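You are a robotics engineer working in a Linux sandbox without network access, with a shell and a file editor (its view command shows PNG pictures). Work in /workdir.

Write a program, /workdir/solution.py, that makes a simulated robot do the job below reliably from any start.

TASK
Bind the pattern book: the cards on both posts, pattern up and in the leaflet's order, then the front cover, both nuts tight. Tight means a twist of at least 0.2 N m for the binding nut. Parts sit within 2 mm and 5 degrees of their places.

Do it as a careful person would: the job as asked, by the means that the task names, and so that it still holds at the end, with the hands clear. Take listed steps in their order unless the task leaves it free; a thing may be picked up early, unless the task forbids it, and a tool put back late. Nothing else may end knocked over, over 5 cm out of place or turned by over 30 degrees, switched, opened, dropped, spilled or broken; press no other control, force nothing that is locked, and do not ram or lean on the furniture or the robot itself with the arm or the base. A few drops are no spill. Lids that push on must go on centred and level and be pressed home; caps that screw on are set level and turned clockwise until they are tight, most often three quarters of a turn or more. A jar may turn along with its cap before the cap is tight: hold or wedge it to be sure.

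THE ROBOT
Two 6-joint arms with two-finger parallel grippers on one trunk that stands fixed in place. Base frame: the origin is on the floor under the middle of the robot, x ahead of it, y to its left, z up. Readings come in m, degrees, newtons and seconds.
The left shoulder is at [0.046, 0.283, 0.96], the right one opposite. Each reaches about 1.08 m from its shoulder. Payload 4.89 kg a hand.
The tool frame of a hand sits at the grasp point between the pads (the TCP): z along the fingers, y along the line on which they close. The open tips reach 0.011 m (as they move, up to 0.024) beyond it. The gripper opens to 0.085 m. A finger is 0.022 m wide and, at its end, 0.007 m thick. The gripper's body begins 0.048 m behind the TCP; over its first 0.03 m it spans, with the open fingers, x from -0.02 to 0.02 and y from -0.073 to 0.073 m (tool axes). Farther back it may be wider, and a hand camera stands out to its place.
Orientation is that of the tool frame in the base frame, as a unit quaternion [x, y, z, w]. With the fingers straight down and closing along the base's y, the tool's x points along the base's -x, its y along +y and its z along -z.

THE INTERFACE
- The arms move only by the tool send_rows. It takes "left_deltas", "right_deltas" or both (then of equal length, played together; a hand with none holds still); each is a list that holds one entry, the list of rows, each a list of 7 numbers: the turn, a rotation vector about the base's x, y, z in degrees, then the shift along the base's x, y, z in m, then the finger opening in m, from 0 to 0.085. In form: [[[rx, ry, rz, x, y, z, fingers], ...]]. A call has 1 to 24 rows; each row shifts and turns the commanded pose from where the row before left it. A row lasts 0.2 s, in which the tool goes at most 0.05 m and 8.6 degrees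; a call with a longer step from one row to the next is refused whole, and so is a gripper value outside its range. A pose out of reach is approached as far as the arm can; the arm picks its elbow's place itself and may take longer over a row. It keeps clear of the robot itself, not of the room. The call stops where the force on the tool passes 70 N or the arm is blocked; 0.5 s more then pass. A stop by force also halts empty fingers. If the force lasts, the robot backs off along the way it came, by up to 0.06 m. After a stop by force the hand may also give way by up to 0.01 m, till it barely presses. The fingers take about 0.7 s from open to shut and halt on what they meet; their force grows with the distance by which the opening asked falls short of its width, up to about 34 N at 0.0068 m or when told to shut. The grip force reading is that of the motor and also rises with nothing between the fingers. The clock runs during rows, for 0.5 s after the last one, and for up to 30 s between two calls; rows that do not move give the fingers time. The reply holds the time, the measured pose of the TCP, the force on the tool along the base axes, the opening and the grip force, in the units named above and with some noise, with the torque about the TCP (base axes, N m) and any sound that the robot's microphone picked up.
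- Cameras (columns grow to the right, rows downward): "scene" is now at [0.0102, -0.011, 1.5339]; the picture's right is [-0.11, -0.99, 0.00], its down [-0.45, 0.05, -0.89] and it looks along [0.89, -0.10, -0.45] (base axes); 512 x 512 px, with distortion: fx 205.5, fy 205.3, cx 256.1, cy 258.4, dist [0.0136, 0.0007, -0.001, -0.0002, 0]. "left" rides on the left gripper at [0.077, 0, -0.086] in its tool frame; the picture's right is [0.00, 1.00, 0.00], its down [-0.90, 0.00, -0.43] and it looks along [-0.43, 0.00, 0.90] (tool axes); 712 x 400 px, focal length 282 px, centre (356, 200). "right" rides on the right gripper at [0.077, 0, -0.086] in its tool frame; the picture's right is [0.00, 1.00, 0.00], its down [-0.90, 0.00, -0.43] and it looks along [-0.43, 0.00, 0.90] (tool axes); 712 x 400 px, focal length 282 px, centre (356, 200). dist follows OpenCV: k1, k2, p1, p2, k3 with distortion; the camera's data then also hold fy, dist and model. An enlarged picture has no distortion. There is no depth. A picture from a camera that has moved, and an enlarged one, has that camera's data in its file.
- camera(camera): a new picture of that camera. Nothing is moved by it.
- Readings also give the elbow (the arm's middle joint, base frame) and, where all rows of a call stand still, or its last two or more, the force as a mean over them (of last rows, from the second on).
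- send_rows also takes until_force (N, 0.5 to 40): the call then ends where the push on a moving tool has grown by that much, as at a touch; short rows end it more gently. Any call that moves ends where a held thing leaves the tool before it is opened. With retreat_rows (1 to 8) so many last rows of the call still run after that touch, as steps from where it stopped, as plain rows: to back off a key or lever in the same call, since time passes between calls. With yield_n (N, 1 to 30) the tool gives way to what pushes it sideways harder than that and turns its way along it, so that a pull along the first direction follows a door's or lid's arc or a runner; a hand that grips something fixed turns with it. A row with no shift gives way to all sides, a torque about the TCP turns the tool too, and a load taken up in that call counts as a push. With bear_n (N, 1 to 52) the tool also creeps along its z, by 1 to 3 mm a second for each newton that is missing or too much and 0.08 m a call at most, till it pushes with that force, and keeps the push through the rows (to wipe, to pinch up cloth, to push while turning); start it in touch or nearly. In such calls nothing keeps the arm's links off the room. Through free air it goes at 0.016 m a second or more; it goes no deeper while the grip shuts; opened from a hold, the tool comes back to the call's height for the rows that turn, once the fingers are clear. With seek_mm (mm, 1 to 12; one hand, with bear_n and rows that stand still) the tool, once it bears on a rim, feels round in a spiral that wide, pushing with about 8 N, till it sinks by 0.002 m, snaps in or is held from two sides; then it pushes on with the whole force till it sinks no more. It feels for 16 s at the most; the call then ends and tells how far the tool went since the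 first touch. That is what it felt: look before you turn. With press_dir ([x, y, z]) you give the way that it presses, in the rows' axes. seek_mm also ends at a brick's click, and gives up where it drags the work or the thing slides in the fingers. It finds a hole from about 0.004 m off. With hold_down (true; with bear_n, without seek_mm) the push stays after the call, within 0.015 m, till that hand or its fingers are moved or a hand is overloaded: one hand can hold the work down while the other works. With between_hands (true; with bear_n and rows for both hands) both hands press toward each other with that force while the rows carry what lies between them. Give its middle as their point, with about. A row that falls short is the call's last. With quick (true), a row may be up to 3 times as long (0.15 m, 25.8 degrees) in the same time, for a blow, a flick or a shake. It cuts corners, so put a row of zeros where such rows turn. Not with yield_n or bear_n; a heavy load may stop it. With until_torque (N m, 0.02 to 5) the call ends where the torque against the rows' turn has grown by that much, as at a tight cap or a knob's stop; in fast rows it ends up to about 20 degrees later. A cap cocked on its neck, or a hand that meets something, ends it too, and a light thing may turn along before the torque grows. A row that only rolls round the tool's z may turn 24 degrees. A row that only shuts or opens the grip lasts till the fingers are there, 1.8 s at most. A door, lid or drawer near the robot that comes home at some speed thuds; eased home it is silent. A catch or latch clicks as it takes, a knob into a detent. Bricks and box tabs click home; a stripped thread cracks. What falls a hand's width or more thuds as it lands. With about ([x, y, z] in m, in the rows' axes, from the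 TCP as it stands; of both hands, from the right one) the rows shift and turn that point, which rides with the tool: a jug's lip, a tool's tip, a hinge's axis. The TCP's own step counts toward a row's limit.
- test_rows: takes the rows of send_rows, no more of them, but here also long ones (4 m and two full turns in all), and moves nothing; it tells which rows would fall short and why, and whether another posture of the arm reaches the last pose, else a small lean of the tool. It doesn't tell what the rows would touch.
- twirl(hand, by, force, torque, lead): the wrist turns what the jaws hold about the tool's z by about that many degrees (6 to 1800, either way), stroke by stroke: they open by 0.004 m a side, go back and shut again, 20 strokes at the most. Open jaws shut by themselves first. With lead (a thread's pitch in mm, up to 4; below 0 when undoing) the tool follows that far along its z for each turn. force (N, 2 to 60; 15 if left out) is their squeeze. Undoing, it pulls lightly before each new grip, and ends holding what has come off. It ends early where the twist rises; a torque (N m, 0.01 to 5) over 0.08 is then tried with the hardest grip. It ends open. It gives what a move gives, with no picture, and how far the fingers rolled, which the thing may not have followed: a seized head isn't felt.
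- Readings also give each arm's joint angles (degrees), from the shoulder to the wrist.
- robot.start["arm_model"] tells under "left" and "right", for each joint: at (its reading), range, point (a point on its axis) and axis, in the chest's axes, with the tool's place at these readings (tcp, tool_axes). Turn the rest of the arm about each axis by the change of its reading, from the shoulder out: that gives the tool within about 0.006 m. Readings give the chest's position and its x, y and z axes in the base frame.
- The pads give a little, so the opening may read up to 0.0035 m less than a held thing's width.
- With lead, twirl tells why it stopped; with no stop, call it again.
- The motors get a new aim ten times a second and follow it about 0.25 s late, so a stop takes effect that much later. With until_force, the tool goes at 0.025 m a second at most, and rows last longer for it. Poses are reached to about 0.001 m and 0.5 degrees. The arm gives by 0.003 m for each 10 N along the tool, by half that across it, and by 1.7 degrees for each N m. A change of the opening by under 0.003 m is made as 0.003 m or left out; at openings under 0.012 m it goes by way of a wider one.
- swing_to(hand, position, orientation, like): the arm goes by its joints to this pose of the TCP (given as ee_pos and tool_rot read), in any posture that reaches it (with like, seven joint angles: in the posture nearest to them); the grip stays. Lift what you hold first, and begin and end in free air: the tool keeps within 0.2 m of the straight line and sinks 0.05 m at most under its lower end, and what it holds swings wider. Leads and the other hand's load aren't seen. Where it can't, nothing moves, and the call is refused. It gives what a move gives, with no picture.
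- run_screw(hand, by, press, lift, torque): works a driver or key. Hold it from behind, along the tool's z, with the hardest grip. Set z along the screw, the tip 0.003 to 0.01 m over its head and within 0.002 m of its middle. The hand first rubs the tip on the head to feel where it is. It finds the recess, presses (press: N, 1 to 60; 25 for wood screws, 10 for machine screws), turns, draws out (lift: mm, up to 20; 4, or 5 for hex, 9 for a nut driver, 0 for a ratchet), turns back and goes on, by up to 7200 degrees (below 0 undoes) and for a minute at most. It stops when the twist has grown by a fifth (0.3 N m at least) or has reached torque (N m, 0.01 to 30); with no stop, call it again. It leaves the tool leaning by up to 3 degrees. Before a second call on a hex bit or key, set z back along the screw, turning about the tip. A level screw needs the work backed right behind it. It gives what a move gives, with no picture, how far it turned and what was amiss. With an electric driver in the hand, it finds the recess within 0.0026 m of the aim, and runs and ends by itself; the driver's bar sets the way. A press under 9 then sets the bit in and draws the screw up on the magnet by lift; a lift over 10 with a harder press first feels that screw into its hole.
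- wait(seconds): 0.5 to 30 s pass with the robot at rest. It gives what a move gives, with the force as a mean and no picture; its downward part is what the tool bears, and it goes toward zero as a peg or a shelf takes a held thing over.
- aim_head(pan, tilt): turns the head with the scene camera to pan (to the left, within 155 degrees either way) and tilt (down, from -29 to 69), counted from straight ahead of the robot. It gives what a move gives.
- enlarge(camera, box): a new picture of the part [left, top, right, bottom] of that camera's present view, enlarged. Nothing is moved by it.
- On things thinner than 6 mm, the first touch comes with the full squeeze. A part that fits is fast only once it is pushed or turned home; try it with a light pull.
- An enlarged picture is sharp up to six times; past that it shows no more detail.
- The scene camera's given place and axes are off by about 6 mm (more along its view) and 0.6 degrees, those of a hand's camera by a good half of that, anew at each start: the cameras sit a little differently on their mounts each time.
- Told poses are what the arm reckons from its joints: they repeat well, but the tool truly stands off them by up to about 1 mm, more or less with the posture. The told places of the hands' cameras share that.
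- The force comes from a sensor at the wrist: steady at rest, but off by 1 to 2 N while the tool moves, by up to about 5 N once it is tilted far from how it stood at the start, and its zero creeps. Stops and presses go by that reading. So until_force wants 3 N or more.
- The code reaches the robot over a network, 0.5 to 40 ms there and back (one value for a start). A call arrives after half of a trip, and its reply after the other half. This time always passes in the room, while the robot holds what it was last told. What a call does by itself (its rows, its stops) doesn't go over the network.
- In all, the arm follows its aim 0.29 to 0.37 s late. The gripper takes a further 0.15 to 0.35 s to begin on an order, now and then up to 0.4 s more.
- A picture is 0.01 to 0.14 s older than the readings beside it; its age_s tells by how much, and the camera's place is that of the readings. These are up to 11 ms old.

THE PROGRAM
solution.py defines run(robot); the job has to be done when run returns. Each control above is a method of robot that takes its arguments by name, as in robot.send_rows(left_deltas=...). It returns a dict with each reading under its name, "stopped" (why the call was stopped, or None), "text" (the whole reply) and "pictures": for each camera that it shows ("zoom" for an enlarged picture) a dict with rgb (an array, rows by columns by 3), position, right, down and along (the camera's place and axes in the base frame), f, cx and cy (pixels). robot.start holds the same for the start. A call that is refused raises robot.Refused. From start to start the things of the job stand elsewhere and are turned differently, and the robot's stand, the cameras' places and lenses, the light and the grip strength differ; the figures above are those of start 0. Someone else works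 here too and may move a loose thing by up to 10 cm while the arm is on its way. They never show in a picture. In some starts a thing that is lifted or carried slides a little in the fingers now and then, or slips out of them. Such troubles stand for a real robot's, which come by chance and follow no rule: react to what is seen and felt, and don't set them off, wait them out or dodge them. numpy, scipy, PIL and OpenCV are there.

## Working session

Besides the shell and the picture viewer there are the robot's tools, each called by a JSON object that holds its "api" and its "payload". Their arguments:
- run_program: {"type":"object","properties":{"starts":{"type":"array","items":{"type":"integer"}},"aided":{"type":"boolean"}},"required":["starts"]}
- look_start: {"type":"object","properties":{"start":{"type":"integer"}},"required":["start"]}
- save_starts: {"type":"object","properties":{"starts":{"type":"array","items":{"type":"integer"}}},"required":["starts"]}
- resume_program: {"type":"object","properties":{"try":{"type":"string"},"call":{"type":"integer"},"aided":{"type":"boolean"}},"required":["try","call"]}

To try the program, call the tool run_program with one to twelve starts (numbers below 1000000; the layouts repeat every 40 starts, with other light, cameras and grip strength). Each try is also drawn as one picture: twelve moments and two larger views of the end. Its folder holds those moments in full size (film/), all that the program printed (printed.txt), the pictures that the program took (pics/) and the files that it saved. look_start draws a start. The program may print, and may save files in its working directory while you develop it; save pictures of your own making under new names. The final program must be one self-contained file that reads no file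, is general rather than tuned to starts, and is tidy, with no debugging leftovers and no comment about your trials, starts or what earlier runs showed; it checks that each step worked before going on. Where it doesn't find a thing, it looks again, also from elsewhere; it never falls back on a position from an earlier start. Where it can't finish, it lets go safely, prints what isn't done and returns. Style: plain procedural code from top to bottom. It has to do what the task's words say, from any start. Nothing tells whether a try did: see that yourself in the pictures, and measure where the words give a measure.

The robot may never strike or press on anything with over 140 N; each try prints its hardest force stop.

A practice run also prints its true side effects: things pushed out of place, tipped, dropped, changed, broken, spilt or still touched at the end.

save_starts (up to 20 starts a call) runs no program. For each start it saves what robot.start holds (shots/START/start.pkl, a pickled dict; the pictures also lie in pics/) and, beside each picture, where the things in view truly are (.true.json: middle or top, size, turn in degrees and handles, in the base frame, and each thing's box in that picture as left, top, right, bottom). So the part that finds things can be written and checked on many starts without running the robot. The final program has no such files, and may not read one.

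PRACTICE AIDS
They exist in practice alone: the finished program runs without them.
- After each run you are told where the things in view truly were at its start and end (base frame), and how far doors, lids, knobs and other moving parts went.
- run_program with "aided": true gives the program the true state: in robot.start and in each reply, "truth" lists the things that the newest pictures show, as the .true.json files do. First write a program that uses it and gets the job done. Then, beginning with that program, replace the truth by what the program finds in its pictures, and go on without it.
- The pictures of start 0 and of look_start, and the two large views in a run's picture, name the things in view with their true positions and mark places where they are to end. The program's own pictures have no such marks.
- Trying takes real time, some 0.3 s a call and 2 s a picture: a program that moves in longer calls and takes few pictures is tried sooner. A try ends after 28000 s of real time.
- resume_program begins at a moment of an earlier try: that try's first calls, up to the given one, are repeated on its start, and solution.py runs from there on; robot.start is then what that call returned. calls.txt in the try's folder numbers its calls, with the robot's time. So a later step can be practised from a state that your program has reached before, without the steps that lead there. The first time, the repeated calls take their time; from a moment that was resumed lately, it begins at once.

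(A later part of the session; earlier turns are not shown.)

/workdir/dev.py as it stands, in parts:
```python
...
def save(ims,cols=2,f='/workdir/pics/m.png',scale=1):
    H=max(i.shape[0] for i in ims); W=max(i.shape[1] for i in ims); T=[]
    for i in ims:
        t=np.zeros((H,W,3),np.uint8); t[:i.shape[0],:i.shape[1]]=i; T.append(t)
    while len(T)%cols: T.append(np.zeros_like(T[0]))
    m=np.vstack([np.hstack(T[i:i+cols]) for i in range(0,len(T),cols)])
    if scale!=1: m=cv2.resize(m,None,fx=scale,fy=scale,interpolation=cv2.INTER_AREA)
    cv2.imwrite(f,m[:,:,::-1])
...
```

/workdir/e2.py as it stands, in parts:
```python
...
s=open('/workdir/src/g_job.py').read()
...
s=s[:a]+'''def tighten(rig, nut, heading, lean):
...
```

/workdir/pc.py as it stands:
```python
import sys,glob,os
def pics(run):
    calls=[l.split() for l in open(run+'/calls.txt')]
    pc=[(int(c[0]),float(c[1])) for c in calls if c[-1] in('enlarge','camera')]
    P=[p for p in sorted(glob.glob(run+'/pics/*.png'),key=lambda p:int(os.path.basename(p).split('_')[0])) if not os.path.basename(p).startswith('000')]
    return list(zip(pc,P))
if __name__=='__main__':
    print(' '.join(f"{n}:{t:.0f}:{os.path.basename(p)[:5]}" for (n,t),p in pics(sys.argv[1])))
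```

View /tmp/s.png

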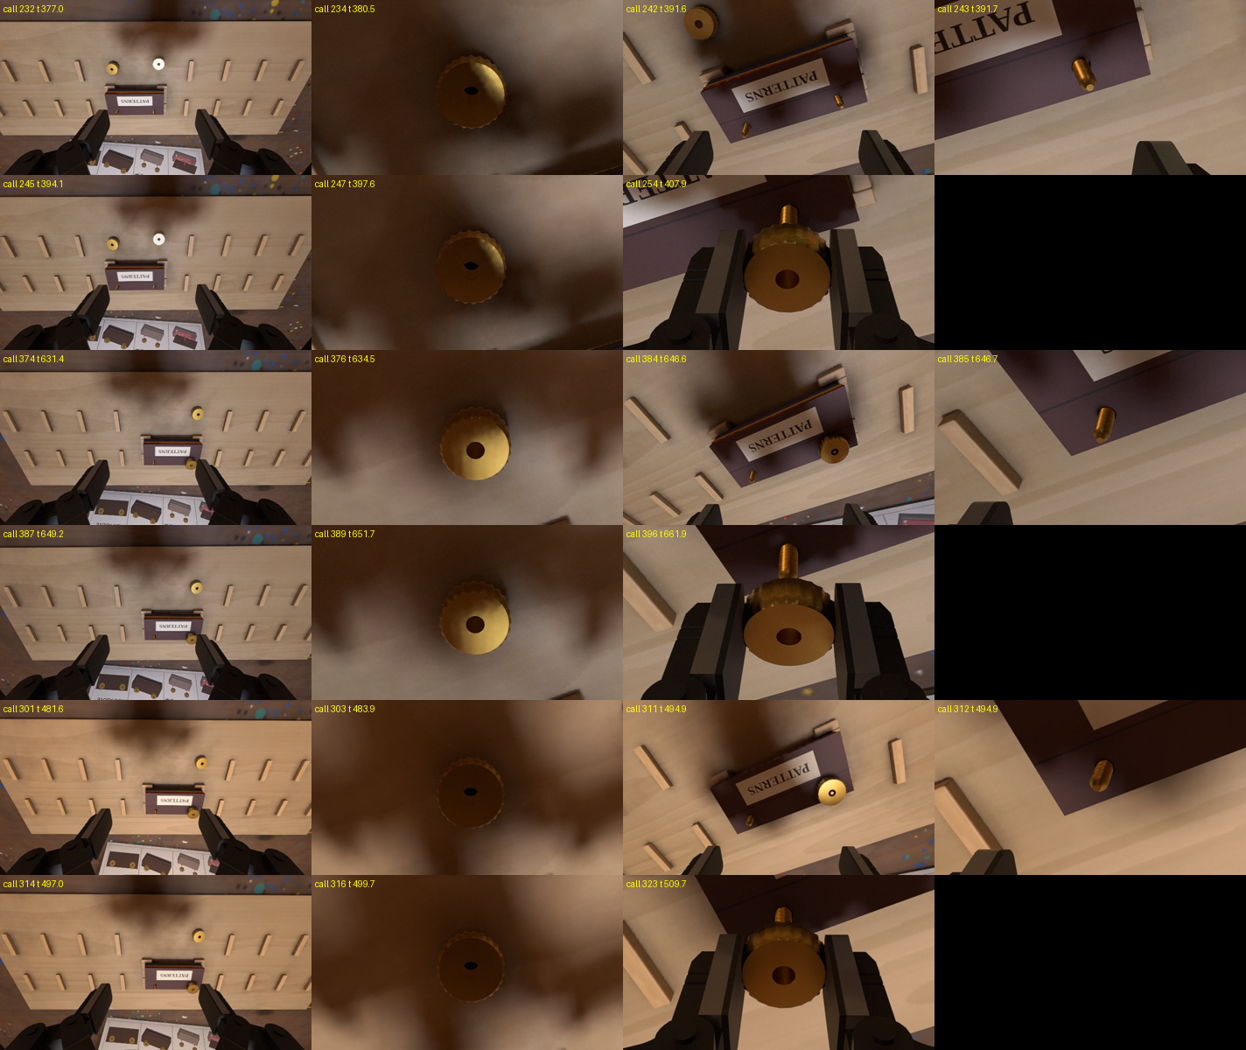

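{"api": "run_program", "payload": {"starts": [342,343,344,345,346,347,348,349,350,351,352,353]}}

```text
start 342: the program ran to its end; ended at 781 s after 452 calls; force stops 0; side effects: none; picture: runs/043_start342/film.png
truly, at the start (base frame, m): black pattern card middle [0.731, -0.085, 0.762], turned -90.0 degrees; purple pattern card middle [0.831, 0.405, 0.762], turned -90.0 degrees; blue pattern card middle [0.831, -0.245, 0.762], turned -90.0 degrees; green pattern card middle [0.731, 0.245, 0.762], turned -90.0 degrees; yellow pattern card middle [0.831, -0.085, 0.762], turned -90.0 degrees; orange pattern card middle [0.731, 0.405, 0.762], turned -90.0 degrees; red pattern card middle [0.831, 0.245, 0.762], turned -90.0 degrees; front cover middle [0.731, -0.245, 0.763], turned -90.0 degrees; binding nut middle [0.706, 0.12, 0.76], turned -90.0 degrees; binding nut middle [0.706, 0.04, 0.76], turned -90.0 degrees; back cover middle [0.801, 0.08, 0.783], turned -90.0 degrees; kit board middle [0.781, 0.08, 0.752], turned -90.0 degrees
truly, at the end (base frame, m): black pattern card middle [0.801, 0.079, 0.766], turned -91.0 degrees; purple pattern card middle [0.801, 0.079, 0.769], turned -90.0 degrees; blue pattern card middle [0.801, 0.079, 0.772], turned -90.0 degrees; green pattern card middle [0.801, 0.079, 0.775], turned -90.0 degrees; yellow pattern card middle [0.801, 0.08, 0.778], turned -90.0 degrees; orange pattern card middle [0.801, 0.08, 0.781], turned -91.0 degrees; red pattern card middle [0.801, 0.08, 0.784], turned -91.0 degrees; front cover middle [0.801, 0.079, 0.788], turned -90.0 degrees; binding nut middle [0.817, 0.037, 0.797], turned -121.0 degrees; binding nut middle [0.817, 0.121, 0.797], turned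 -117.0 degrees
nut: tight; its greatest twists read 0.33 and 0.37 N m
nut: tight; its greatest twists read 0.36 and 0.37 N m
The book is bound: black, purple, blue, green, yellow, orange, red, front cover, both nuts tight.

start 343: the program ran to its end; ended at 818 s after 477 calls; force stops 0; side effects: none; picture: runs/043_start343/film.png
truly, at the start (base frame, m): black pattern card middle [0.831, -0.035, 0.762], turned -90.0 degrees; purple pattern card middle [0.931, 0.455, 0.762], turned -90.0 degrees; blue pattern card middle [0.931, -0.195, 0.762], turned -90.0 degrees; green pattern card middle [0.831, 0.295, 0.762], turned -90.0 degrees; yellow pattern card middle [0.931, -0.035, 0.762], turned -90.0 degrees; orange pattern card middle [0.831, 0.455, 0.762], turned -90.0 degrees; red pattern card middle [0.931, 0.295, 0.762], turned -90.0 degrees; front cover middle [0.831, -0.195, 0.763], turned -90.0 degrees; binding nut middle [0.806, 0.17, 0.76], turned -90.0 degrees; binding nut middle [0.806, 0.09, 0.76], turned -90.0 degrees
truly, at the end (base frame, m): black pattern card middle [0.901, 0.131, 0.766], turned -91.0 degrees; purple pattern card middle [0.901, 0.131, 0.769], turned -91.0 degrees; blue pattern card middle [0.901, 0.131, 0.772], turned -90.0 degrees; green pattern card middle [0.901, 0.131, 0.775], turned -91.0 degrees; yellow pattern card middle [0.9, 0.131, 0.778], turned -91.0 degrees; orange pattern card middle [0.9, 0.131, 0.781], turned -91.0 degrees; red pattern card middle [0.901, 0.131, 0.784], turned -91.0 degrees; front cover middle [0.901, 0.131, 0.788], turned -91.0 degrees; binding nut middle [0.917, 0.088, 0.797], turned -120.0 degrees; binding nut middle [0.917, 0.172, 0.797], turned -119.0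 degrees
nut: tight; its greatest twists read 0.30 and 0.30 N m
nut: tight; its greatest twists read 0.27 and 0.34 N m
The book is bound: black, purple, blue, green, yellow, orange, red, front cover, both nuts tight.

start 344: the program ran to its end; ended at 732 s after 449 calls; force stops 0; side effects: none; picture: runs/043_start344/film.png
truly, at the start (base frame, m): black pattern card middle [0.781, 0.015, 0.762], turned -90.0 degrees; purple pattern card middle [0.881, 0.505, 0.762], turned -90.0 degrees; blue pattern card middle [0.881, -0.145, 0.762], turned -90.0 degrees; green pattern card middle [0.781, 0.345, 0.762], turned -90.0 degrees; yellow pattern card middle [0.881, 0.015, 0.762], turned -90.0 degrees; orange pattern card middle [0.781, 0.505, 0.762], turned -90.0 degrees; red pattern card middle [0.881, 0.345, 0.762], turned -90.0 degrees; front cover middle [0.781, -0.145, 0.763], turned -90.0 degrees; binding nut middle [0.758, 0.207, 0.76], turned 38.0 degrees; binding nut middle [0.756, 0.14, 0.76], turned -90.0 degrees; kit board middle [0.831, 0.18, 0.752], turned -90.0 degrees; back cover middle [0.851, 0.18, 0.783], turned -90.0 degrees
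truly, at the end (base frame, m): black pattern card middle [0.85, 0.181, 0.766], turned -91.0 degrees; purple pattern card middle [0.851, 0.181, 0.769], turned -91.0 degrees; blue pattern card middle [0.851, 0.18, 0.772], turned -91.0 degrees; green pattern card middle [0.851, 0.18, 0.775], turned -90.0 degrees; yellow pattern card middle [0.851, 0.181, 0.778], turned -90.0 degrees; orange pattern card middle [0.851, 0.18, 0.781], turned -90.0 degrees; red pattern card middle [0.851, 0.181, 0.784], turned -91.0 degrees; front cover middle [0.851, 0.18, 0.788], turned -91.0 degrees; binding nut middle [0.866, 0.138, 0.797], turned 11.0 degrees; binding nut middle [0.867, 0.222, 0.797], turned -117.0 degrees
nut: tight; its greatest twists read 0.34 and 0.34 N m
nut: tight; its greatest twists read 0.31 and 0.32 N m
The book is bound: black, purple, blue, green, yellow, orange, red, front cover, both nuts tight.

start 345: the program ran to its end; ended at 743 s after 414 calls; force stops 0; side effects: none; picture: runs/043_start345/film.png
truly, at the start (base frame, m): black pattern card middle [0.731, -0.085, 0.762], turned -90.0 degrees; purple pattern card middle [0.831, 0.405, 0.762], turned -90.0 degrees; blue pattern card middle [0.831, -0.245, 0.762], turned -90.0 degrees; green pattern card middle [0.731, 0.245, 0.762], turned -90.0 degrees; yellow pattern card middle [0.831, -0.085, 0.762], turned -90.0 degrees; orange pattern card middle [0.731, 0.405, 0.762], turned -90.0 degrees; red pattern card middle [0.831, 0.245, 0.762], turned -90.0 degrees; front cover middle [0.731, -0.245, 0.763], turned -90.0 degrees; binding nut middle [0.725, 0.111, 0.76], turned 5.0 degrees; binding nut middle [0.706, 0.04, 0.76], turned -90.0 degrees; back cover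 middle [0.801, 0.08, 0.783], turned -90.0 degrees; kit board middle [0.781, 0.08, 0.752], turned -90.0 degrees
truly, at the end (base frame, m): black pattern card middle [0.801, 0.08, 0.766], turned -90.0 degrees; purple pattern card middle [0.801, 0.081, 0.769], turned -90.0 degrees; blue pattern card middle [0.801, 0.081, 0.772], turned -90.0 degrees; green pattern card middle [0.801, 0.08, 0.775], turned -90.0 degrees; yellow pattern card middle [0.801, 0.08, 0.778], turned -90.0 degrees; orange pattern card middle [0.801, 0.08, 0.781], turned -91.0 degrees; red pattern card middle [0.801, 0.08, 0.784], turned -91.0 degrees; front cover middle [0.801, 0.08, 0.788], turned -91.0 degrees; binding nut middle [0.817, 0.038, 0.797], turned -19.0 degrees; binding nut middle [0.817, 0.122, 0.797], turned -116.0 degrees
nut: tight; its greatest twists read 0.32 and 0.33 N m
nut: tight; its greatest twists read 0.33 and 0.33 N m
The book is bound: black, purple, blue, green, yellow, orange, red, front cover, both nuts tight.

start 346: the program ran to its end; ended at 809 s after 495 calls; force stops 0; side effects: none; picture: runs/043_start346/film.png
truly, at the start (base frame, m): black pattern card middle [0.831, -0.085, 0.762], turned -90.0 degrees; purple pattern card middle [0.931, 0.405, 0.762], turned -90.0 degrees; blue pattern card middle [0.931, -0.245, 0.762], turned -90.0 degrees; green pattern card middle [0.831, 0.245, 0.762], turned -90.0 degrees; yellow pattern card middle [0.931, -0.085, 0.762], turned -90.0 degrees; orange pattern card middle [0.831, 0.405, 0.762], turned -90.0 degrees; red pattern card middle [0.931, 0.245, 0.762], turned -90.0 degrees; front cover middle [0.831, -0.245, 0.763], turned -90.0 degrees; binding nut middle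 [0.814, 0.133, 0.76], turned 95.0 degrees; binding nut middle [0.806, 0.04, 0.76], turned -90.0 degrees
truly, at the end (base frame, m): black pattern card middle [0.901, 0.081, 0.766], turned -91.0 degrees; purple pattern card middle [0.901, 0.081, 0.769], turned -90.0 degrees; blue pattern card middle [0.901, 0.081, 0.772], turned -90.0 degrees; green pattern card middle [0.901, 0.081, 0.775], turned -90.0 degrees; yellow pattern card middle [0.901, 0.08, 0.778], turned -91.0 degrees; orange pattern card middle [0.901, 0.08, 0.781], turned -91.0 degrees; red pattern card middle [0.901, 0.08, 0.784], turned -91.0 degrees; front cover middle [0.901, 0.081, 0.788], turned -90.0 degrees; binding nut middle [0.917, 0.038, 0.797], turned 66.0 degrees; binding nut middle [0.917, 0.122, 0.797], turned -117.0 degrees
nut: tight; its greatest twists read 0.32 and 0.34 N m
nut: tight; its greatest twists read 0.34 and 0.35 N m
The book is bound: black, purple, blue, green, yellow, orange, red, front cover, both nuts tight.

start 347: the program ran to its end; ended at 745 s after 458 calls; force stops 0; side effects: none; picture: runs/043_start347/film.png
truly, at the start (base frame, m): black pattern card middle [0.781, 0.015, 0.762], turned -90.0 degrees; purple pattern card middle [0.881, 0.505, 0.762], turned -90.0 degrees; blue pattern card middle [0.881, -0.145, 0.762], turned -90.0 degrees; green pattern card middle [0.781, 0.345, 0.762], turned -90.0 degrees; yellow pattern card middle [0.881, 0.015, 0.762], turned -90.0 degrees; orange pattern card middle [0.781, 0.505, 0.762], turned -90.0 degrees; red pattern card middle [0.881, 0.345, 0.762], turned -90.0 degrees; front cover middle [0.781, -0.145, 0.763], turned -90.0 degrees; binding nut middle [0.756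, 0.22, 0.76], turned -90.0 degrees; binding nut middle [0.756, 0.14, 0.76], turned -90.0 degrees; back cover middle [0.851, 0.18, 0.783], turned -90.0 degrees; kit board middle [0.831, 0.18, 0.752], turned -90.0 degrees
truly, at the end (base frame, m): black pattern card middle [0.851, 0.181, 0.766], turned -90.0 degrees; purple pattern card middle [0.851, 0.181, 0.769], turned -90.0 degrees; blue pattern card middle [0.85, 0.181, 0.772], turned -90.0 degrees; green pattern card middle [0.85, 0.181, 0.775], turned -90.0 degrees; yellow pattern card middle [0.85, 0.181, 0.778], turned -91.0 degrees; orange pattern card middle [0.85, 0.181, 0.781], turned -91.0 degrees; red pattern card middle [0.851, 0.18, 0.784], turned -90.0 degrees; front cover middle [0.85, 0.18, 0.788], turned -90.0 degrees; binding nut middle [0.866, 0.138, 0.797], turned -117.0 degrees; binding nut middle [0.867, 0.222, 0.797], turned -119.0 degrees
nut: tight; its greatest twists read 0.35 and 0.37 N m
nut: tight; its greatest twists read 0.32 and 0.34 N m
The book is bound: black, purple, blue, green, yellow, orange, red, front cover, both nuts tight.

start 348: the program ran to its end; ended at 757 s after 455 calls; force stops 0; side effects: none; picture: runs/043_start348/film.png
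truly, at the start (base frame, m): black pattern card middle [0.731, -0.135, 0.762], turned -90.0 degrees; purple pattern card middle [0.831, 0.355, 0.762], turned -90.0 degrees; blue pattern card middle [0.831, -0.295, 0.762], turned -90.0 degrees; green pattern card middle [0.731, 0.195, 0.762], turned -90.0 degrees; yellow pattern card middle [0.831, -0.135, 0.762], turned -90.0 degrees; orange pattern card middle [0.731, 0.355, 0.762], turned -90.0 degrees; red pattern card middle [0.831, 0.195, 0.762], turned -90.0 degrees; front cover middle [0.731, -0.295, 0.763], turned -90.0 degrees; binding nut middle [0.691, 0.057, 0.76], turned -117.0 degrees; binding nut middle [0.706, -0.01, 0.76], turned -90.0 degrees
truly, at the end (base frame, m): black pattern card middle [0.801, 0.03, 0.766], turned -91.0 degrees; purple pattern card middle [0.801, 0.03, 0.769], turned -90.0 degrees; blue pattern card middle [0.801, 0.031, 0.772], turned -90.0 degrees; green pattern card middle [0.801, 0.03, 0.775], turned -91.0 degrees; yellow pattern card middle [0.801, 0.03, 0.778], turned -90.0 degrees; orange pattern card middle [0.8, 0.031, 0.781], turned -91.0 degrees; red pattern card middle [0.801, 0.03, 0.784], turned -91.0 degrees; front cover middle [0.801, 0.031, 0.788], turned -91.0 degrees; binding nut middle [0.816, -0.012, 0.797], turned -146.0 degrees; binding nut middle [0.817, 0.072, 0.797], turned -119.0 degrees
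nut: tight; its greatest twists read 0.32 and 0.35 N m
nut: tight; its greatest twists read 0.34 and 0.34 N m
The book is bound: black, purple, blue, green, yellow, orange, red, front cover, both nuts tight.

start 349: the program ran to its end; ended at 1075 s after 707 calls; force stops 0; side effects: none; picture: runs/043_start349/film.png
truly, at the start (base frame, m): black pattern card middle [0.831, -0.185, 0.762], turned -90.0 degrees; purple pattern card middle [0.931, 0.305, 0.762], turned -90.0 degrees; blue pattern card middle [0.931, -0.345, 0.762], turned -90.0 degrees; green pattern card middle [0.831, 0.145, 0.762], turned -90.0 degrees; yellow pattern card middle [0.931, -0.185, 0.762], turned -90.0 degrees; orange pattern card middle [0.831, 0.305, 0.762], turned -90.0 degrees; red pattern card middle [0.931, 0.145, 0.762], turned -90.0 degrees; front cover middle [0.831, -0.345, 0.763], turned -90.0 degrees; binding nut middle [0.806, 0.02, 0.76], turned -90.0 degrees; binding nut middle [0.791, -0.062, 0.76], turned -141.0 degrees
truly, at the end (base frame, m): black pattern card middle [0.9, -0.02, 0.766], turned -91.0 degrees; purple pattern card middle [0.901, -0.02, 0.769], turned -91.0 degrees; blue pattern card middle [0.9, -0.02, 0.772], turned -91.0 degrees; green pattern card middle [0.901, -0.019, 0.775], turned -91.0 degrees; yellow pattern card middle [0.9, -0.02, 0.778], turned -90.0 degrees; orange pattern card middle [0.901, -0.02, 0.781], turned -91.0 degrees; red pattern card middle [0.901, -0.019, 0.784], turned -91.0 degrees; front cover middle [0.9, -0.02, 0.788], turned -91.0 degrees; binding nut middle [0.916, -0.062, 0.797], turned -119.0 degrees; binding nut middle [0.917, 0.022, 0.797], turned -160.0 degrees
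nut: tight; its greatest twists read 0.27 and 0.30 N m
nut: tight; its greatest twists read 0.25 and 0.26 N m
The book is bound: black, purple, blue, green, yellow, orange, red, front cover, both nuts tight.

start 350: the program ran to its end; ended at 806 s after 492 calls; force stops 0; side effects: none; picture: runs/043_start350/film.png
truly, at the start (base frame, m): black pattern card middle [0.831, -0.035, 0.762], turned -90.0 degrees; purple pattern card middle [0.931, 0.455, 0.762], turned -90.0 degrees; blue pattern card middle [0.931, -0.195, 0.762], turned -90.0 degrees; green pattern card middle [0.831, 0.295, 0.762], turned -90.0 degrees; yellow pattern card middle [0.931, -0.035, 0.762], turned -90.0 degrees; orange pattern card middle [0.831, 0.455, 0.762], turned -90.0 degrees; red pattern card middle [0.931, 0.295, 0.762], turned -90.0 degrees; front cover middle [0.831, -0.195, 0.763], turned -90.0 degrees; binding nut middle [0.806, 0.17, 0.76], turned -90.0 degrees; binding nut middle [0.815, 0.081, 0.76], turned -132.0 degrees
truly, at the end (base frame, m): black pattern card middle [0.9, 0.13, 0.766], turned -91.0 degrees; purple pattern card middle [0.901, 0.13, 0.769], turned -90.0 degrees; blue pattern card middle [0.901, 0.13, 0.772], turned -91.0 degrees; green pattern card middle [0.9, 0.13, 0.775], turned -91.0 degrees; yellow pattern card middle [0.901, 0.13, 0.778], turned -90.0 degrees; orange pattern card middle [0.9, 0.13, 0.781], turned -90.0 degrees; red pattern card middle [0.9, 0.131, 0.784], turned -91.0 degrees; front cover middle [0.9, 0.13, 0.788], turned -90.0 degrees; binding nut middle [0.916, 0.088, 0.797], turned 159.0 degrees; binding nut middle [0.917, 0.172, 0.797], turned -155.0 degrees
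nut: tight; its greatest twists read 0.29 and 0.30 N m
nut: tight; its greatest twists read 0.27 and 0.27 N m
The book is bound: black, purple, blue, green, yellow, orange, red, front cover, both nuts tight.

start 351: the program ran to its end; ended at 1000 s after 633 calls; force stops 0; side effects: none; picture: runs/043_start351/film.png
truly, at the start (base frame, m): black pattern card middle [0.831, -0.185, 0.762], turned -90.0 degrees; purple pattern card middle [0.931, 0.305, 0.762], turned -90.0 degrees; blue pattern card middle [0.931, -0.345, 0.762], turned -90.0 degrees; green pattern card middle [0.831, 0.145, 0.762], turned -90.0 degrees; yellow pattern card middle [0.931, -0.185, 0.762], turned -90.0 degrees; orange pattern card middle [0.831, 0.305, 0.762], turned -90.0 degrees; red pattern card middle [0.931, 0.145, 0.762], turned -90.0 degrees; front cover middle [0.831, -0.345, 0.763], turned -90.0 degrees; binding nut middle [0.806, 0.02, 0.76], turned -90.0 degrees; binding nut middle [0.794, -0.046, 0.76], turned -166.0 degrees
truly, at the end (base frame, m): black pattern card middle [0.901, -0.02, 0.766], turned -91.0 degrees; purple pattern card middle [0.901, -0.02, 0.769], turned -91.0 degrees; blue pattern card middle [0.901, -0.02, 0.772], turned -91.0 degrees; green pattern card middle [0.901, -0.02, 0.775], turned -91.0 degrees; yellow pattern card middle [0.9, -0.02, 0.778], turned -91.0 degrees; orange pattern card middle [0.901, -0.019, 0.781], turned -90.0 degrees; red pattern card middle [0.901, -0.019, 0.784], turned -90.0 degrees; front cover middle [0.9, -0.019, 0.788], turned -91.0 degrees; binding nut middle [0.916, -0.062, 0.797], turned -119.0 degrees; binding nut middle [0.917, 0.022, 0.797], turned 176.0 degrees
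green: the right arm was stopped: stopped in row 5 (right hand): the held thing left the tool; the commanded pose is now the measured one
nut: the fingers didn't close on the thing
nut: tight; its greatest twists read 0.30 and 0.33 N m
nut: tight; its greatest twists read 0.27 and 0.30 N m
The book is bound: black, purple, blue, green, yellow, orange, red, front cover, both nuts tight.

start 352: the program ran to its end; ended at 694 s after 430 calls; force stops 0; side effects: none; picture: runs/043_start352/film.png
truly, at the start (base frame, m): black pattern card middle [0.781, 0.015, 0.762], turned -90.0 degrees; purple pattern card middle [0.881, 0.505, 0.762], turned -90.0 degrees; blue pattern card middle [0.881, -0.145, 0.762], turned -90.0 degrees; green pattern card middle [0.781, 0.345, 0.762], turned -90.0 degrees; yellow pattern card middle [0.881, 0.015, 0.762], turned -90.0 degrees; orange pattern card middle [0.781, 0.505, 0.762], turned -90.0 degrees; red pattern card middle [0.881, 0.345, 0.762], turned -90.0 degrees; front cover middle [0.781, -0.145, 0.763], turned -90.0 degrees; binding nut middle [0.756, 0.22, 0.76], turned -90.0 degrees; binding nut middle [0.756, 0.14, 0.76], turned -90.0 degrees; back cover middle [0.851, 0.18, 0.783], turned -90.0 degrees; kit board middle [0.831, 0.18, 0.752], turned -90.0 degrees
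truly, at the end (base frame, m): black pattern card middle [0.851, 0.181, 0.766], turned -90.0 degrees; purple pattern card middle [0.851, 0.181, 0.769], turned -90.0 degrees; blue pattern card middle [0.851, 0.181, 0.772], turned -90.0 degrees; green pattern card middle [0.85, 0.181, 0.775], turned -90.0 degrees; yellow pattern card middle [0.85, 0.18, 0.778], turned -90.0 degrees; orange pattern card middle [0.85, 0.18, 0.781], turned -91.0 degrees; red pattern card middle [0.851, 0.18, 0.784], turned -90.0 degrees; front cover middle [0.85, 0.181, 0.788], turned -91.0 degrees; binding nut middle [0.866, 0.139, 0.797], turned -119.0 degrees; binding nut middle [0.867, 0.223, 0.797], turned -109.0 degrees
nut: tight; its greatest twists read 0.30 and 0.31 N m
nut: tight; its greatest twists read 0.32 and 0.38 N m
The book is bound: black, purple, blue, green, yellow, orange, red, front cover, both nuts tight.

start 353: the program ran to its end; ended at 785 s after 454 calls; force stops 0; side effects: none; picture: runs/043_start353/film.png
truly, at the start (base frame, m): black pattern card middle [0.781, -0.135, 0.762], turned -90.0 degrees; purple pattern card middle [0.881, 0.355, 0.762], turned -90.0 degrees; blue pattern card middle [0.881, -0.295, 0.762], turned -90.0 degrees; green pattern card middle [0.781, 0.195, 0.762], turned -90.0 degrees; yellow pattern card middle [0.881, -0.135, 0.762], turned -90.0 degrees; orange pattern card middle [0.781, 0.355, 0.762], turned -90.0 degrees; red pattern card middle [0.881, 0.195, 0.762], turned -90.0 degrees; front cover middle [0.781, -0.295, 0.763], turned -90.0 degrees; binding nut middle [0.766, 0.088, 0.76], turned -32.0 degrees; binding nut middle [0.756, -0.01, 0.76], turned -90.0 degrees
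truly, at the end (base frame, m): black pattern card middle [0.851, 0.03, 0.766], turned -91.0 degrees; purple pattern card middle [0.85, 0.03, 0.769], turned -91.0 degrees; blue pattern card middle [0.851, 0.029, 0.772], turned -90.0 degrees; green pattern card middle [0.851, 0.029, 0.775], turned -90.0 degrees; yellow pattern card middle [0.851, 0.029, 0.778], turned -91.0 degrees; orange pattern card middle [0.85, 0.03, 0.781], turned -91.0 degrees; red pattern card middle [0.851, 0.03, 0.784], turned -91.0 degrees; front cover middle [0.851, 0.03, 0.788], turned -90.0 degrees; binding nut middle [0.866, -0.012, 0.797], turned -59.0 degrees; binding nut middle [0.867, 0.072, 0.797], turned -124.0 degrees
nut: tight; its greatest twists read 0.31 and 0.31 N m
nut: tight; its greatest twists read 0.28 and 0.33 N m
The book is bound: black, purple, blue, green, yellow, orange, red, front cover, both nuts tight.
```

{"api": "run_program", "payload": {"starts": [354,355,356,357,358,359,362,366,367,369,377,378]}}

```text
start 354: the program ran to its end; ended at 710 s after 449 calls; force stops 0; side effects: none; picture: runs/044_start354/film.png
truly, at the start (base frame, m): black pattern card middle [0.731, -0.035, 0.762], turned -90.0 degrees; purple pattern card middle [0.831, 0.455, 0.762], turned -90.0 degrees; blue pattern card middle [0.831, -0.195, 0.762], turned -90.0 degrees; green pattern card middle [0.731, 0.295, 0.762], turned -90.0 degrees; yellow pattern card middle [0.831, -0.035, 0.762], turned -90.0 degrees; orange pattern card middle [0.731, 0.455, 0.762], turned -90.0 degrees; red pattern card middle [0.831, 0.295, 0.762], turned -90.0 degrees; front cover middle [0.731, -0.195, 0.763], turned -90.0 degrees; binding nut middle [0.706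, 0.17, 0.76], turned -90.0 degrees; binding nut middle [0.715, 0.11, 0.76], turned -14.0 degrees; kit board middle [0.781, 0.13, 0.752], turned -90.0 degrees; back cover middle [0.801, 0.13, 0.783], turned -90.0 degrees
truly, at the end (base frame, m): black pattern card middle [0.801, 0.13, 0.766], turned -91.0 degrees; purple pattern card middle [0.801, 0.13, 0.769], turned -91.0 degrees; blue pattern card middle [0.801, 0.13, 0.772], turned -90.0 degrees; green pattern card middle [0.801, 0.13, 0.775], turned -91.0 degrees; yellow pattern card middle [0.801, 0.13, 0.778], turned -91.0 degrees; orange pattern card middle [0.801, 0.13, 0.781], turned -91.0 degrees; red pattern card middle [0.801, 0.131, 0.784], turned -91.0 degrees; front cover middle [0.801, 0.13, 0.788], turned -91.0 degrees; binding nut middle [0.817, 0.172, 0.797], turned -111.0 degrees; binding nut middle [0.817, 0.088, 0.797], turned -38.0 degrees
nut: tight; its greatest twists read 0.26 and 0.30 N m
nut: tight; its greatest twists read 0.29 and 0.32 N m
The book is bound: black, purple, blue, green, yellow, orange, red, front cover, both nuts tight.

start 355: the program ran to its end; ended at 790 s after 471 calls; force stops 0; side effects: none; picture: runs/044_start355/film.png
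truly, at the start (base frame, m): black pattern card middle [0.731, -0.085, 0.762], turned -90.0 degrees; purple pattern card middle [0.831, 0.405, 0.762], turned -90.0 degrees; blue pattern card middle [0.831, -0.245, 0.762], turned -90.0 degrees; green pattern card middle [0.731, 0.245, 0.762], turned -90.0 degrees; yellow pattern card middle [0.831, -0.085, 0.762], turned -90.0 degrees; orange pattern card middle [0.731, 0.405, 0.762], turned -90.0 degrees; red pattern card middle [0.831, 0.245, 0.762], turned -90.0 degrees; front cover middle [0.731, -0.245, 0.763], turned -90.0 degrees; binding nut middle [0.706, 0.12, 0.76], turned -90.0 degrees; binding nut middle [0.694, 0.043, 0.76], turned 85.0 degrees; kit board middle [0.781, 0.08, 0.752], turned -90.0 degrees; back cover middle [0.801, 0.08, 0.783], turned -90.0 degrees
truly, at the end (base frame, m): black pattern card middle [0.8, 0.08, 0.766], turned -90.0 degrees; purple pattern card middle [0.801, 0.08, 0.769], turned -90.0 degrees; blue pattern card middle [0.801, 0.08, 0.772], turned -91.0 degrees; green pattern card middle [0.801, 0.08, 0.775], turned -91.0 degrees; yellow pattern card middle [0.801, 0.079, 0.778], turned -90.0 degrees; orange pattern card middle [0.8, 0.08, 0.781], turned -91.0 degrees; red pattern card middle [0.801, 0.08, 0.784], turned -91.0 degrees; front cover middle [0.8, 0.079, 0.788], turned -91.0 degrees; binding nut middle [0.816, 0.037, 0.797], turned -118.0 degrees; binding nut middle [0.817, 0.121, 0.797], turned 62.0 degrees
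nut: tight; its greatest twists read 0.29 and 0.30 N m
nut: tight; its greatest twists read 0.28 and 0.30 N m
The book is bound: black, purple, blue, green, yellow, orange, red, front cover, both nuts tight.

start 356: the program ran to its end; ended at 786 s after 467 calls; force stops 0; side effects: none; picture: runs/044_start356/film.png
truly, at the start (base frame, m): black pattern card middle [0.731, -0.185, 0.762], turned -90.0 degrees; purple pattern card middle [0.831, 0.305, 0.762], turned -90.0 degrees; blue pattern card middle [0.831, -0.345, 0.762], turned -90.0 degrees; green pattern card middle [0.731, 0.145, 0.762], turned -90.0 degrees; yellow pattern card middle [0.831, -0.185, 0.762], turned -90.0 degrees; orange pattern card middle [0.731, 0.305, 0.762], turned -90.0 degrees; red pattern card middle [0.831, 0.145, 0.762], turned -90.0 degrees; front cover middle [0.731, -0.345, 0.763], turned -90.0 degrees; binding nut middle [0.703, 0.001, 0.76], turned -90.0 degrees; binding nut middle [0.706, -0.06, 0.76], turned -90.0 degrees; back cover middle [0.801, -0.02, 0.783], turned -90.0 degrees; kit board middle [0.781, -0.02, 0.752], turned -90.0 degrees
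truly, at the end (base frame, m): black pattern card middle [0.801, -0.02, 0.766], turned -90.0 degrees; purple pattern card middle [0.801, -0.02, 0.769], turned -90.0 degrees; blue pattern card middle [0.8, -0.02, 0.772], turned -90.0 degrees; green pattern card middle [0.8, -0.02, 0.775], turned -90.0 degrees; yellow pattern card middle [0.8, -0.02, 0.778], turned -90.0 degrees; orange pattern card middle [0.8, -0.019, 0.781], turned -90.0 degrees; red pattern card middle [0.8, -0.019, 0.784], turned -90.0 degrees; front cover middle [0.801, -0.019, 0.788], turned -90.0 degrees; binding nut middle [0.816, -0.061, 0.797], turned -118.0 degrees; binding nut middle [0.816, 0.023, 0.797], turned -115.0 degrees
nut: tight; its greatest twists read 0.33 and 0.34 N m
nut: tight; its greatest twists read 0.30 and 0.34 N m
The book is bound: black, purple, blue, green, yellow, orange, red, front cover, both nuts tight.

start 357: the program ran to its end; ended at 739 s after 448 calls; force stops 0; side effects: none; picture: runs/044_start357/film.png
truly, at the start (base frame, m): black pattern card middle [0.781, -0.085, 0.762], turned -90.0 degrees; purple pattern card middle [0.881, 0.405, 0.762], turned -90.0 degrees; blue pattern card middle [0.881, -0.245, 0.762], turned -90.0 degrees; green pattern card middle [0.781, 0.245, 0.762], turned -90.0 degrees; yellow pattern card middle [0.881, -0.085, 0.762], turned -90.0 degrees; orange pattern card middle [0.781, 0.405, 0.762], turned -90.0 degrees; red pattern card middle [0.881, 0.245, 0.762], turned -90.0 degrees; front cover middle [0.781, -0.245, 0.763], turned -90.0 degrees; binding nut middle [0.756, 0.12, 0.76], turned -90.0 degrees; binding nut middle [0.743, 0.022, 0.76], turned -73.0 degrees; kit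 board middle [0.831, 0.08, 0.752], turned -90.0 degrees; back cover middle [0.851, 0.08, 0.783], turned -90.0 degrees
truly, at the end (base frame, m): black pattern card middle [0.851, 0.08, 0.766], turned -90.0 degrees; purple pattern card middle [0.851, 0.081, 0.769], turned -90.0 degrees; blue pattern card middle [0.851, 0.081, 0.772], turned -90.0 degrees; green pattern card middle [0.85, 0.081, 0.775], turned -90.0 degrees; yellow pattern card middle [0.851, 0.08, 0.778], turned -91.0 degrees; orange pattern card middle [0.851, 0.08, 0.781], turned -91.0 degrees; red pattern card middle [0.85, 0.081, 0.784], turned -91.0 degrees; front cover middle [0.851, 0.081, 0.788], turned -91.0 degrees; binding nut middle [0.867, 0.038, 0.797], turned -119.0 degrees; binding nut middle [0.867, 0.122, 0.797], turned -93.0 degrees
nut: tight; its greatest twists read 0.30 and 0.31 N m
nut: tight; its greatest twists read 0.28 and 0.31 N m
The book is bound: black, purple, blue, green, yellow, orange, red, front cover, both nuts tight.

start 358: the program ran to its end; ended at 799 s after 501 calls; force stops 0; side effects: none; picture: runs/044_start358/film.png
truly, at the start (base frame, m): black pattern card middle [0.831, -0.085, 0.762], turned -90.0 degrees; purple pattern card middle [0.931, 0.405, 0.762], turned -90.0 degrees; blue pattern card middle [0.931, -0.245, 0.762], turned -90.0 degrees; green pattern card middle [0.831, 0.245, 0.762], turned -90.0 degrees; yellow pattern card middle [0.931, -0.085, 0.762], turned -90.0 degrees; orange pattern card middle [0.831, 0.405, 0.762], turned -90.0 degrees; red pattern card middle [0.931, 0.245, 0.762], turned -90.0 degrees; front cover middle [0.831, -0.245, 0.763], turned -90.0 degrees; binding nut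 middle [0.806, 0.12, 0.76], turned -90.0 degrees; binding nut middle [0.795, 0.058, 0.76], turned -88.0 degrees
truly, at the end (base frame, m): black pattern card middle [0.901, 0.08, 0.766], turned -91.0 degrees; purple pattern card middle [0.901, 0.08, 0.769], turned -91.0 degrees; blue pattern card middle [0.901, 0.08, 0.772], turned -91.0 degrees; green pattern card middle [0.901, 0.08, 0.775], turned -91.0 degrees; yellow pattern card middle [0.901, 0.081, 0.778], turned -91.0 degrees; orange pattern card middle [0.901, 0.081, 0.781], turned -91.0 degrees; red pattern card middle [0.901, 0.081, 0.784], turned -91.0 degrees; front cover middle [0.901, 0.08, 0.788], turned -90.0 degrees; binding nut middle [0.917, 0.038, 0.797], turned -120.0 degrees; binding nut middle [0.917, 0.122, 0.797], turned -115.0 degrees
nut: tight; its greatest twists read 0.32 and 0.35 N m
nut: tight; its greatest twists read 0.30 and 0.32 N m
The book is bound: black, purple, blue, green, yellow, orange, red, front cover, both nuts tight.

start 359: the program ran to its end; ended at 861 s after 496 calls; force stops 0; side effects: none; picture: runs/044_start359/film.png
truly, at the start (base frame, m): black pattern card middle [0.831, -0.085, 0.762], turned -90.0 degrees; purple pattern card middle [0.931, 0.405, 0.762], turned -90.0 degrees; blue pattern card middle [0.931, -0.245, 0.762], turned -90.0 degrees; green pattern card middle [0.831, 0.245, 0.762], turned -90.0 degrees; yellow pattern card middle [0.931, -0.085, 0.762], turned -90.0 degrees; orange pattern card middle [0.831, 0.405, 0.762], turned -90.0 degrees; red pattern card middle [0.931, 0.245, 0.762], turned -90.0 degrees; front cover middle [0.831, -0.245, 0.763], turned -90.0 degrees; binding nut middle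 [0.806, 0.12, 0.76], turned -90.0 degrees; binding nut middle [0.806, 0.04, 0.76], turned -90.0 degrees
truly, at the end (base frame, m): black pattern card middle [0.901, 0.081, 0.766], turned -90.0 degrees; purple pattern card middle [0.901, 0.081, 0.769], turned -90.0 degrees; blue pattern card middle [0.901, 0.08, 0.772], turned -91.0 degrees; green pattern card middle [0.901, 0.08, 0.775], turned -91.0 degrees; yellow pattern card middle [0.901, 0.08, 0.778], turned -91.0 degrees; orange pattern card middle [0.9, 0.081, 0.781], turned -90.0 degrees; red pattern card middle [0.901, 0.081, 0.784], turned -90.0 degrees; front cover middle [0.9, 0.08, 0.788], turned -91.0 degrees; binding nut middle [0.916, 0.038, 0.797], turned -122.0 degrees; binding nut middle [0.917, 0.122, 0.797], turned -115.0 degrees
nut: tight; its greatest twists read 0.34 and 0.34 N m
nut: tight; its greatest twists read 0.33 and 0.34 N m
The book is bound: black, purple, blue, green, yellow, orange, red, front cover, both nuts tight.

start 362: the program ran to its end; ended at 756 s after 460 calls; force stops 0; side effects: none; picture: runs/044_start362/film.png
truly, at the start (base frame, m): black pattern card middle [0.731, 0.015, 0.762], turned -90.0 degrees; purple pattern card middle [0.831, 0.505, 0.762], turned -90.0 degrees; blue pattern card middle [0.831, -0.145, 0.762], turned -90.0 degrees; green pattern card middle [0.731, 0.345, 0.762], turned -90.0 degrees; yellow pattern card middle [0.831, 0.015, 0.762], turned -90.0 degrees; orange pattern card middle [0.731, 0.505, 0.762], turned -90.0 degrees; red pattern card middle [0.831, 0.345, 0.762], turned -90.0 degrees; front cover middle [0.731, -0.145, 0.763], turned -90.0 degrees; binding nut middle [0.715, 0.221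, 0.76], turned -105.0 degrees; binding nut middle [0.706, 0.14, 0.76], turned -90.0 degrees; back cover middle [0.801, 0.18, 0.783], turned -90.0 degrees; kit board middle [0.781, 0.18, 0.752], turned -90.0 degrees
truly, at the end (base frame, m): black pattern card middle [0.801, 0.18, 0.766], turned -90.0 degrees; purple pattern card middle [0.801, 0.18, 0.769], turned -90.0 degrees; blue pattern card middle [0.801, 0.18, 0.772], turned -90.0 degrees; green pattern card middle [0.8, 0.181, 0.775], turned -90.0 degrees; yellow pattern card middle [0.801, 0.181, 0.778], turned -91.0 degrees; orange pattern card middle [0.801, 0.181, 0.781], turned -91.0 degrees; red pattern card middle [0.801, 0.18, 0.784], turned -91.0 degrees; front cover middle [0.8, 0.181, 0.788], turned -91.0 degrees; binding nut middle [0.816, 0.138, 0.797], turned -135.0 degrees; binding nut middle [0.817, 0.222, 0.797], turned -112.0 degrees
nut: tight; its greatest twists read 0.31 and 0.31 N m
nut: tight; its greatest twists read 0.31 and 0.33 N m
The book is bound: black, purple, blue, green, yellow, orange, red, front cover, both nuts tight.

start 366: the program ran to its end; ended at 745 s after 420 calls; force stops 0; side effects: none; picture: runs/044_start366/film.png
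truly, at the start (base frame, m): black pattern card middle [0.731, -0.135, 0.762], turned -90.0 degrees; purple pattern card middle [0.831, 0.355, 0.762], turned -90.0 degrees; blue pattern card middle [0.831, -0.295, 0.762], turned -90.0 degrees; green pattern card middle [0.731, 0.195, 0.762], turned -90.0 degrees; yellow pattern card middle [0.831, -0.135, 0.762], turned -90.0 degrees; orange pattern card middle [0.731, 0.355, 0.762], turned -90.0 degrees; red pattern card middle [0.831, 0.195, 0.762], turned -90.0 degrees; front cover middle [0.731, -0.295, 0.763], turned -90.0 degrees; binding nut middle [0.698, 0.047, 0.76], turned 17.0 degrees; binding nut middle [0.703, -0.03, 0.76], turned -105.0 degrees
truly, at the end (base frame, m): black pattern card middle [0.801, 0.03, 0.766], turned -91.0 degrees; purple pattern card middle [0.801, 0.03, 0.769], turned -91.0 degrees; blue pattern card middle [0.801, 0.03, 0.772], turned -91.0 degrees; green pattern card middle [0.801, 0.031, 0.775], turned -90.0 degrees; yellow pattern card middle [0.801, 0.031, 0.778], turned -91.0 degrees; orange pattern card middle [0.801, 0.03, 0.781], turned -90.0 degrees; red pattern card middle [0.801, 0.031, 0.784], turned -91.0 degrees; front cover middle [0.801, 0.031, 0.788], turned -91.0 degrees; binding nut middle [0.817, -0.012, 0.797], turned -14.0 degrees; binding nut middle [0.817, 0.072, 0.797], turned -131.0 degrees
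nut: tight; its greatest twists read 0.34 and 0.35 N m
nut: tight; its greatest twists read 0.30 and 0.34 N m
The book is bound: black, purple, blue, green, yellow, orange, red, front cover, both nuts tight.

start 367: the program ran to its end; ended at 696 s after 407 calls; force stops 0; side effects: none; picture: runs/044_start367/film.png
truly, at the start (base frame, m): black pattern card middle [0.781, -0.135, 0.762], turned -90.0 degrees; purple pattern card middle [0.881, 0.355, 0.762], turned -90.0 degrees; blue pattern card middle [0.881, -0.295, 0.762], turned -90.0 degrees; green pattern card middle [0.781, 0.195, 0.762], turned -90.0 degrees; yellow pattern card middle [0.881, -0.135, 0.762], turned -90.0 degrees; orange pattern card middle [0.781, 0.355, 0.762], turned -90.0 degrees; red pattern card middle [0.881, 0.195, 0.762], turned -90.0 degrees; front cover middle [0.781, -0.295, 0.763], turned -90.0 degrees; binding nut middle [0.756, 0.07, 0.76], turned -90.0 degrees; binding nut middle [0.756, -0.01, 0.76], turned -90.0 degrees; kit board middle [0.831, 0.03, 0.752], turned -90.0 degrees; back cover middle [0.851, 0.03, 0.783], turned -90.0 degrees
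truly, at the end (base frame, m): black pattern card middle [0.851, 0.03, 0.766], turned -90.0 degrees; purple pattern card middle [0.851, 0.03, 0.769], turned -91.0 degrees; blue pattern card middle [0.851, 0.03, 0.772], turned -90.0 degrees; green pattern card middle [0.851, 0.03, 0.775], turned -90.0 degrees; yellow pattern card middle [0.851, 0.03, 0.778], turned -91.0 degrees; orange pattern card middle [0.851, 0.03, 0.781], turned -91.0 degrees; red pattern card middle [0.851, 0.03, 0.784], turned -91.0 degrees; front cover middle [0.851, 0.03, 0.788], turned -90.0 degrees; binding nut middle [0.867, -0.012, 0.797], turned -120.0 degrees; binding nut middle [0.867, 0.071, 0.797], turned -115.0 degrees
nut: tight; its greatest twists read 0.32 and 0.33 N m
nut: tight; its greatest twists read 0.33 and 0.37 N m
The book is bound: black, purple, blue, green, yellow, orange, red, front cover, both nuts tight.

start 369: the program ran to its end; ended at 753 s after 449 calls; force stops 0; side effects: none; picture: runs/044_start369/film.png
truly, at the start (base frame, m): black pattern card middle [0.731, 0.015, 0.762], turned -90.0 degrees; purple pattern card middle [0.831, 0.505, 0.762], turned -90.0 degrees; blue pattern card middle [0.831, -0.145, 0.762], turned -90.0 degrees; green pattern card middle [0.731, 0.345, 0.762], turned -90.0 degrees; yellow pattern card middle [0.831, 0.015, 0.762], turned -90.0 degrees; orange pattern card middle [0.731, 0.505, 0.762], turned -90.0 degrees; red pattern card middle [0.831, 0.345, 0.762], turned -90.0 degrees; front cover middle [0.731, -0.145, 0.763], turned -90.0 degrees; binding nut middle [0.706, 0.22, 0.76], turned -90.0 degrees; binding nut middle [0.694, 0.129, 0.76], turned 76.0 degrees; back cover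 middle [0.801, 0.18, 0.783], turned -90.0 degrees; kit board middle [0.781, 0.18, 0.752], turned -90.0 degrees
truly, at the end (base frame, m): black pattern card middle [0.801, 0.181, 0.766], turned -90.0 degrees; purple pattern card middle [0.801, 0.181, 0.769], turned -91.0 degrees; blue pattern card middle [0.8, 0.181, 0.772], turned -91.0 degrees; green pattern card middle [0.801, 0.181, 0.775], turned -91.0 degrees; yellow pattern card middle [0.801, 0.18, 0.778], turned -91.0 degrees; orange pattern card middle [0.801, 0.18, 0.781], turned -91.0 degrees; red pattern card middle [0.8, 0.18, 0.784], turned -90.0 degrees; front cover middle [0.8, 0.181, 0.788], turned -90.0 degrees; binding nut middle [0.816, 0.138, 0.797], turned -122.0 degrees; binding nut middle [0.817, 0.222, 0.797], turned 49.0 degrees
yellow: the left arm was stopped: stopped in row 5 (left hand): the held thing left the tool; the commanded pose is now the measured one
nut: tight; its greatest twists read 0.35 and 0.35 N m
nut: tight; its greatest twists read 0.32 and 0.34 N m
The book is bound: black, purple, blue, green, yellow, orange, red, front cover, both nuts tight.

start 377: the program ran to its end; ended at 730 s after 417 calls; force stops 0; side effects: none; picture: runs/044_start377/film.png
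truly, at the start (base frame, m): black pattern card middle [0.731, -0.085, 0.762], turned -90.0 degrees; purple pattern card middle [0.831, 0.405, 0.762], turned -90.0 degrees; blue pattern card middle [0.831, -0.245, 0.762], turned -90.0 degrees; green pattern card middle [0.731, 0.245, 0.762], turned -90.0 degrees; yellow pattern card middle [0.831, -0.085, 0.762], turned -90.0 degrees; orange pattern card middle [0.731, 0.405, 0.762], turned -90.0 degrees; red pattern card middle [0.831, 0.245, 0.762], turned -90.0 degrees; front cover middle [0.731, -0.245, 0.763], turned -90.0 degrees; binding nut middle [0.706, 0.12, 0.76], turned -90.0 degrees; binding nut middle [0.706, 0.04, 0.76], turned -90.0 degrees; back cover middle [0.801, 0.08, 0.783], turned -90.0 degrees; kit board middle [0.781, 0.08, 0.752], turned -90.0 degrees
truly, at the end (base frame, m): black pattern card middle [0.8, 0.081, 0.766], turned -90.0 degrees; purple pattern card middle [0.801, 0.081, 0.769], turned -90.0 degrees; blue pattern card middle [0.801, 0.081, 0.772], turned -90.0 degrees; green pattern card middle [0.801, 0.08, 0.775], turned -90.0 degrees; yellow pattern card middle [0.801, 0.081, 0.778], turned -90.0 degrees; orange pattern card middle [0.801, 0.081, 0.781], turned -90.0 degrees; red pattern card middle [0.801, 0.08, 0.784], turned -90.0 degrees; front cover middle [0.801, 0.081, 0.788], turned -90.0 degrees; binding nut middle [0.816, 0.038, 0.797], turned -127.0 degrees; binding nut middle [0.817, 0.122, 0.797], turned -116.0 degrees
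nut: tight; its greatest twists read 0.33 and 0.35 N m
nut: tight; its greatest twists read 0.30 and 0.34 N m
The book is bound: black, purple, blue, green, yellow, orange, red, front cover, both nuts tight.

start 378: the program ran to its end; ended at 888 s after 538 calls; force stops 0; side effects: none; picture: runs/044_start378/film.png
truly, at the start (base frame, m): black pattern card middle [0.831, -0.085, 0.762], turned -90.0 degrees; purple pattern card middle [0.931, 0.405, 0.762], turned -90.0 degrees; blue pattern card middle [0.931, -0.245, 0.762], turned -90.0 degrees; green pattern card middle [0.831, 0.245, 0.762], turned -90.0 degrees; yellow pattern card middle [0.931, -0.085, 0.762], turned -90.0 degrees; orange pattern card middle [0.831, 0.405, 0.762], turned -90.0 degrees; red pattern card middle [0.931, 0.245, 0.762], turned -90.0 degrees; front cover middle [0.831, -0.245, 0.763], turned -90.0 degrees; binding nut middle [0.806, 0.12, 0.76], turned -90.0 degrees; binding nut middle [0.825, 0.033, 0.76], turned -177.0 degrees
truly, at the end (base frame, m): black pattern card middle [0.901, 0.08, 0.766], turned -91.0 degrees; purple pattern card middle [0.901, 0.08, 0.769], turned -91.0 degrees; blue pattern card middle [0.901, 0.08, 0.772], turned -90.0 degrees; green pattern card middle [0.901, 0.08, 0.775], turned -90.0 degrees; yellow pattern card middle [0.901, 0.08, 0.778], turned -91.0 degrees; orange pattern card middle [0.901, 0.08, 0.781], turned -91.0 degrees; red pattern card middle [0.901, 0.08, 0.784], turned -91.0 degrees; front cover middle [0.901, 0.081, 0.788], turned -91.0 degrees; binding nut middle [0.917, 0.038, 0.797], turned -118.0 degrees; binding nut middle [0.917, 0.122, 0.797], turned 119.0 degrees
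nut: the left arm was stopped: stopped in row 4 (left hand): the held thing left the tool; the commanded pose is now the measured one
nut: tight; its greatest twists read 0.31 and 0.33 N m
nut: tight; its greatest twists read 0.33 and 0.35 N m
The book is bound: black, purple, blue, green, yellow, orange, red, front cover, both nuts tight.
```

```bash
cd /workdir && cmp solution.py final_v4.py && python3 - <<'EOF'
from pc import pics
from PIL import Image
P=pics('runs/043_start349')
a=Image.open(P[0][1]); w,h=a.size
print(a.size)
b=Image.open(P[-2][1]); c=Image.open(P[-1][1])
W=Image.new('RGB',(712+800,800))
W.paste(a.crop((int(w*.3),int(h*.15),int(w*.7),int(h*.55))).resize((800,800),Image.LANCZOS),(0,0)); W.paste(b,(800,0)); W.paste(c,(800,400)); W.save('/tmp/s.png')
EOF
```

```text
(512, 512)
```

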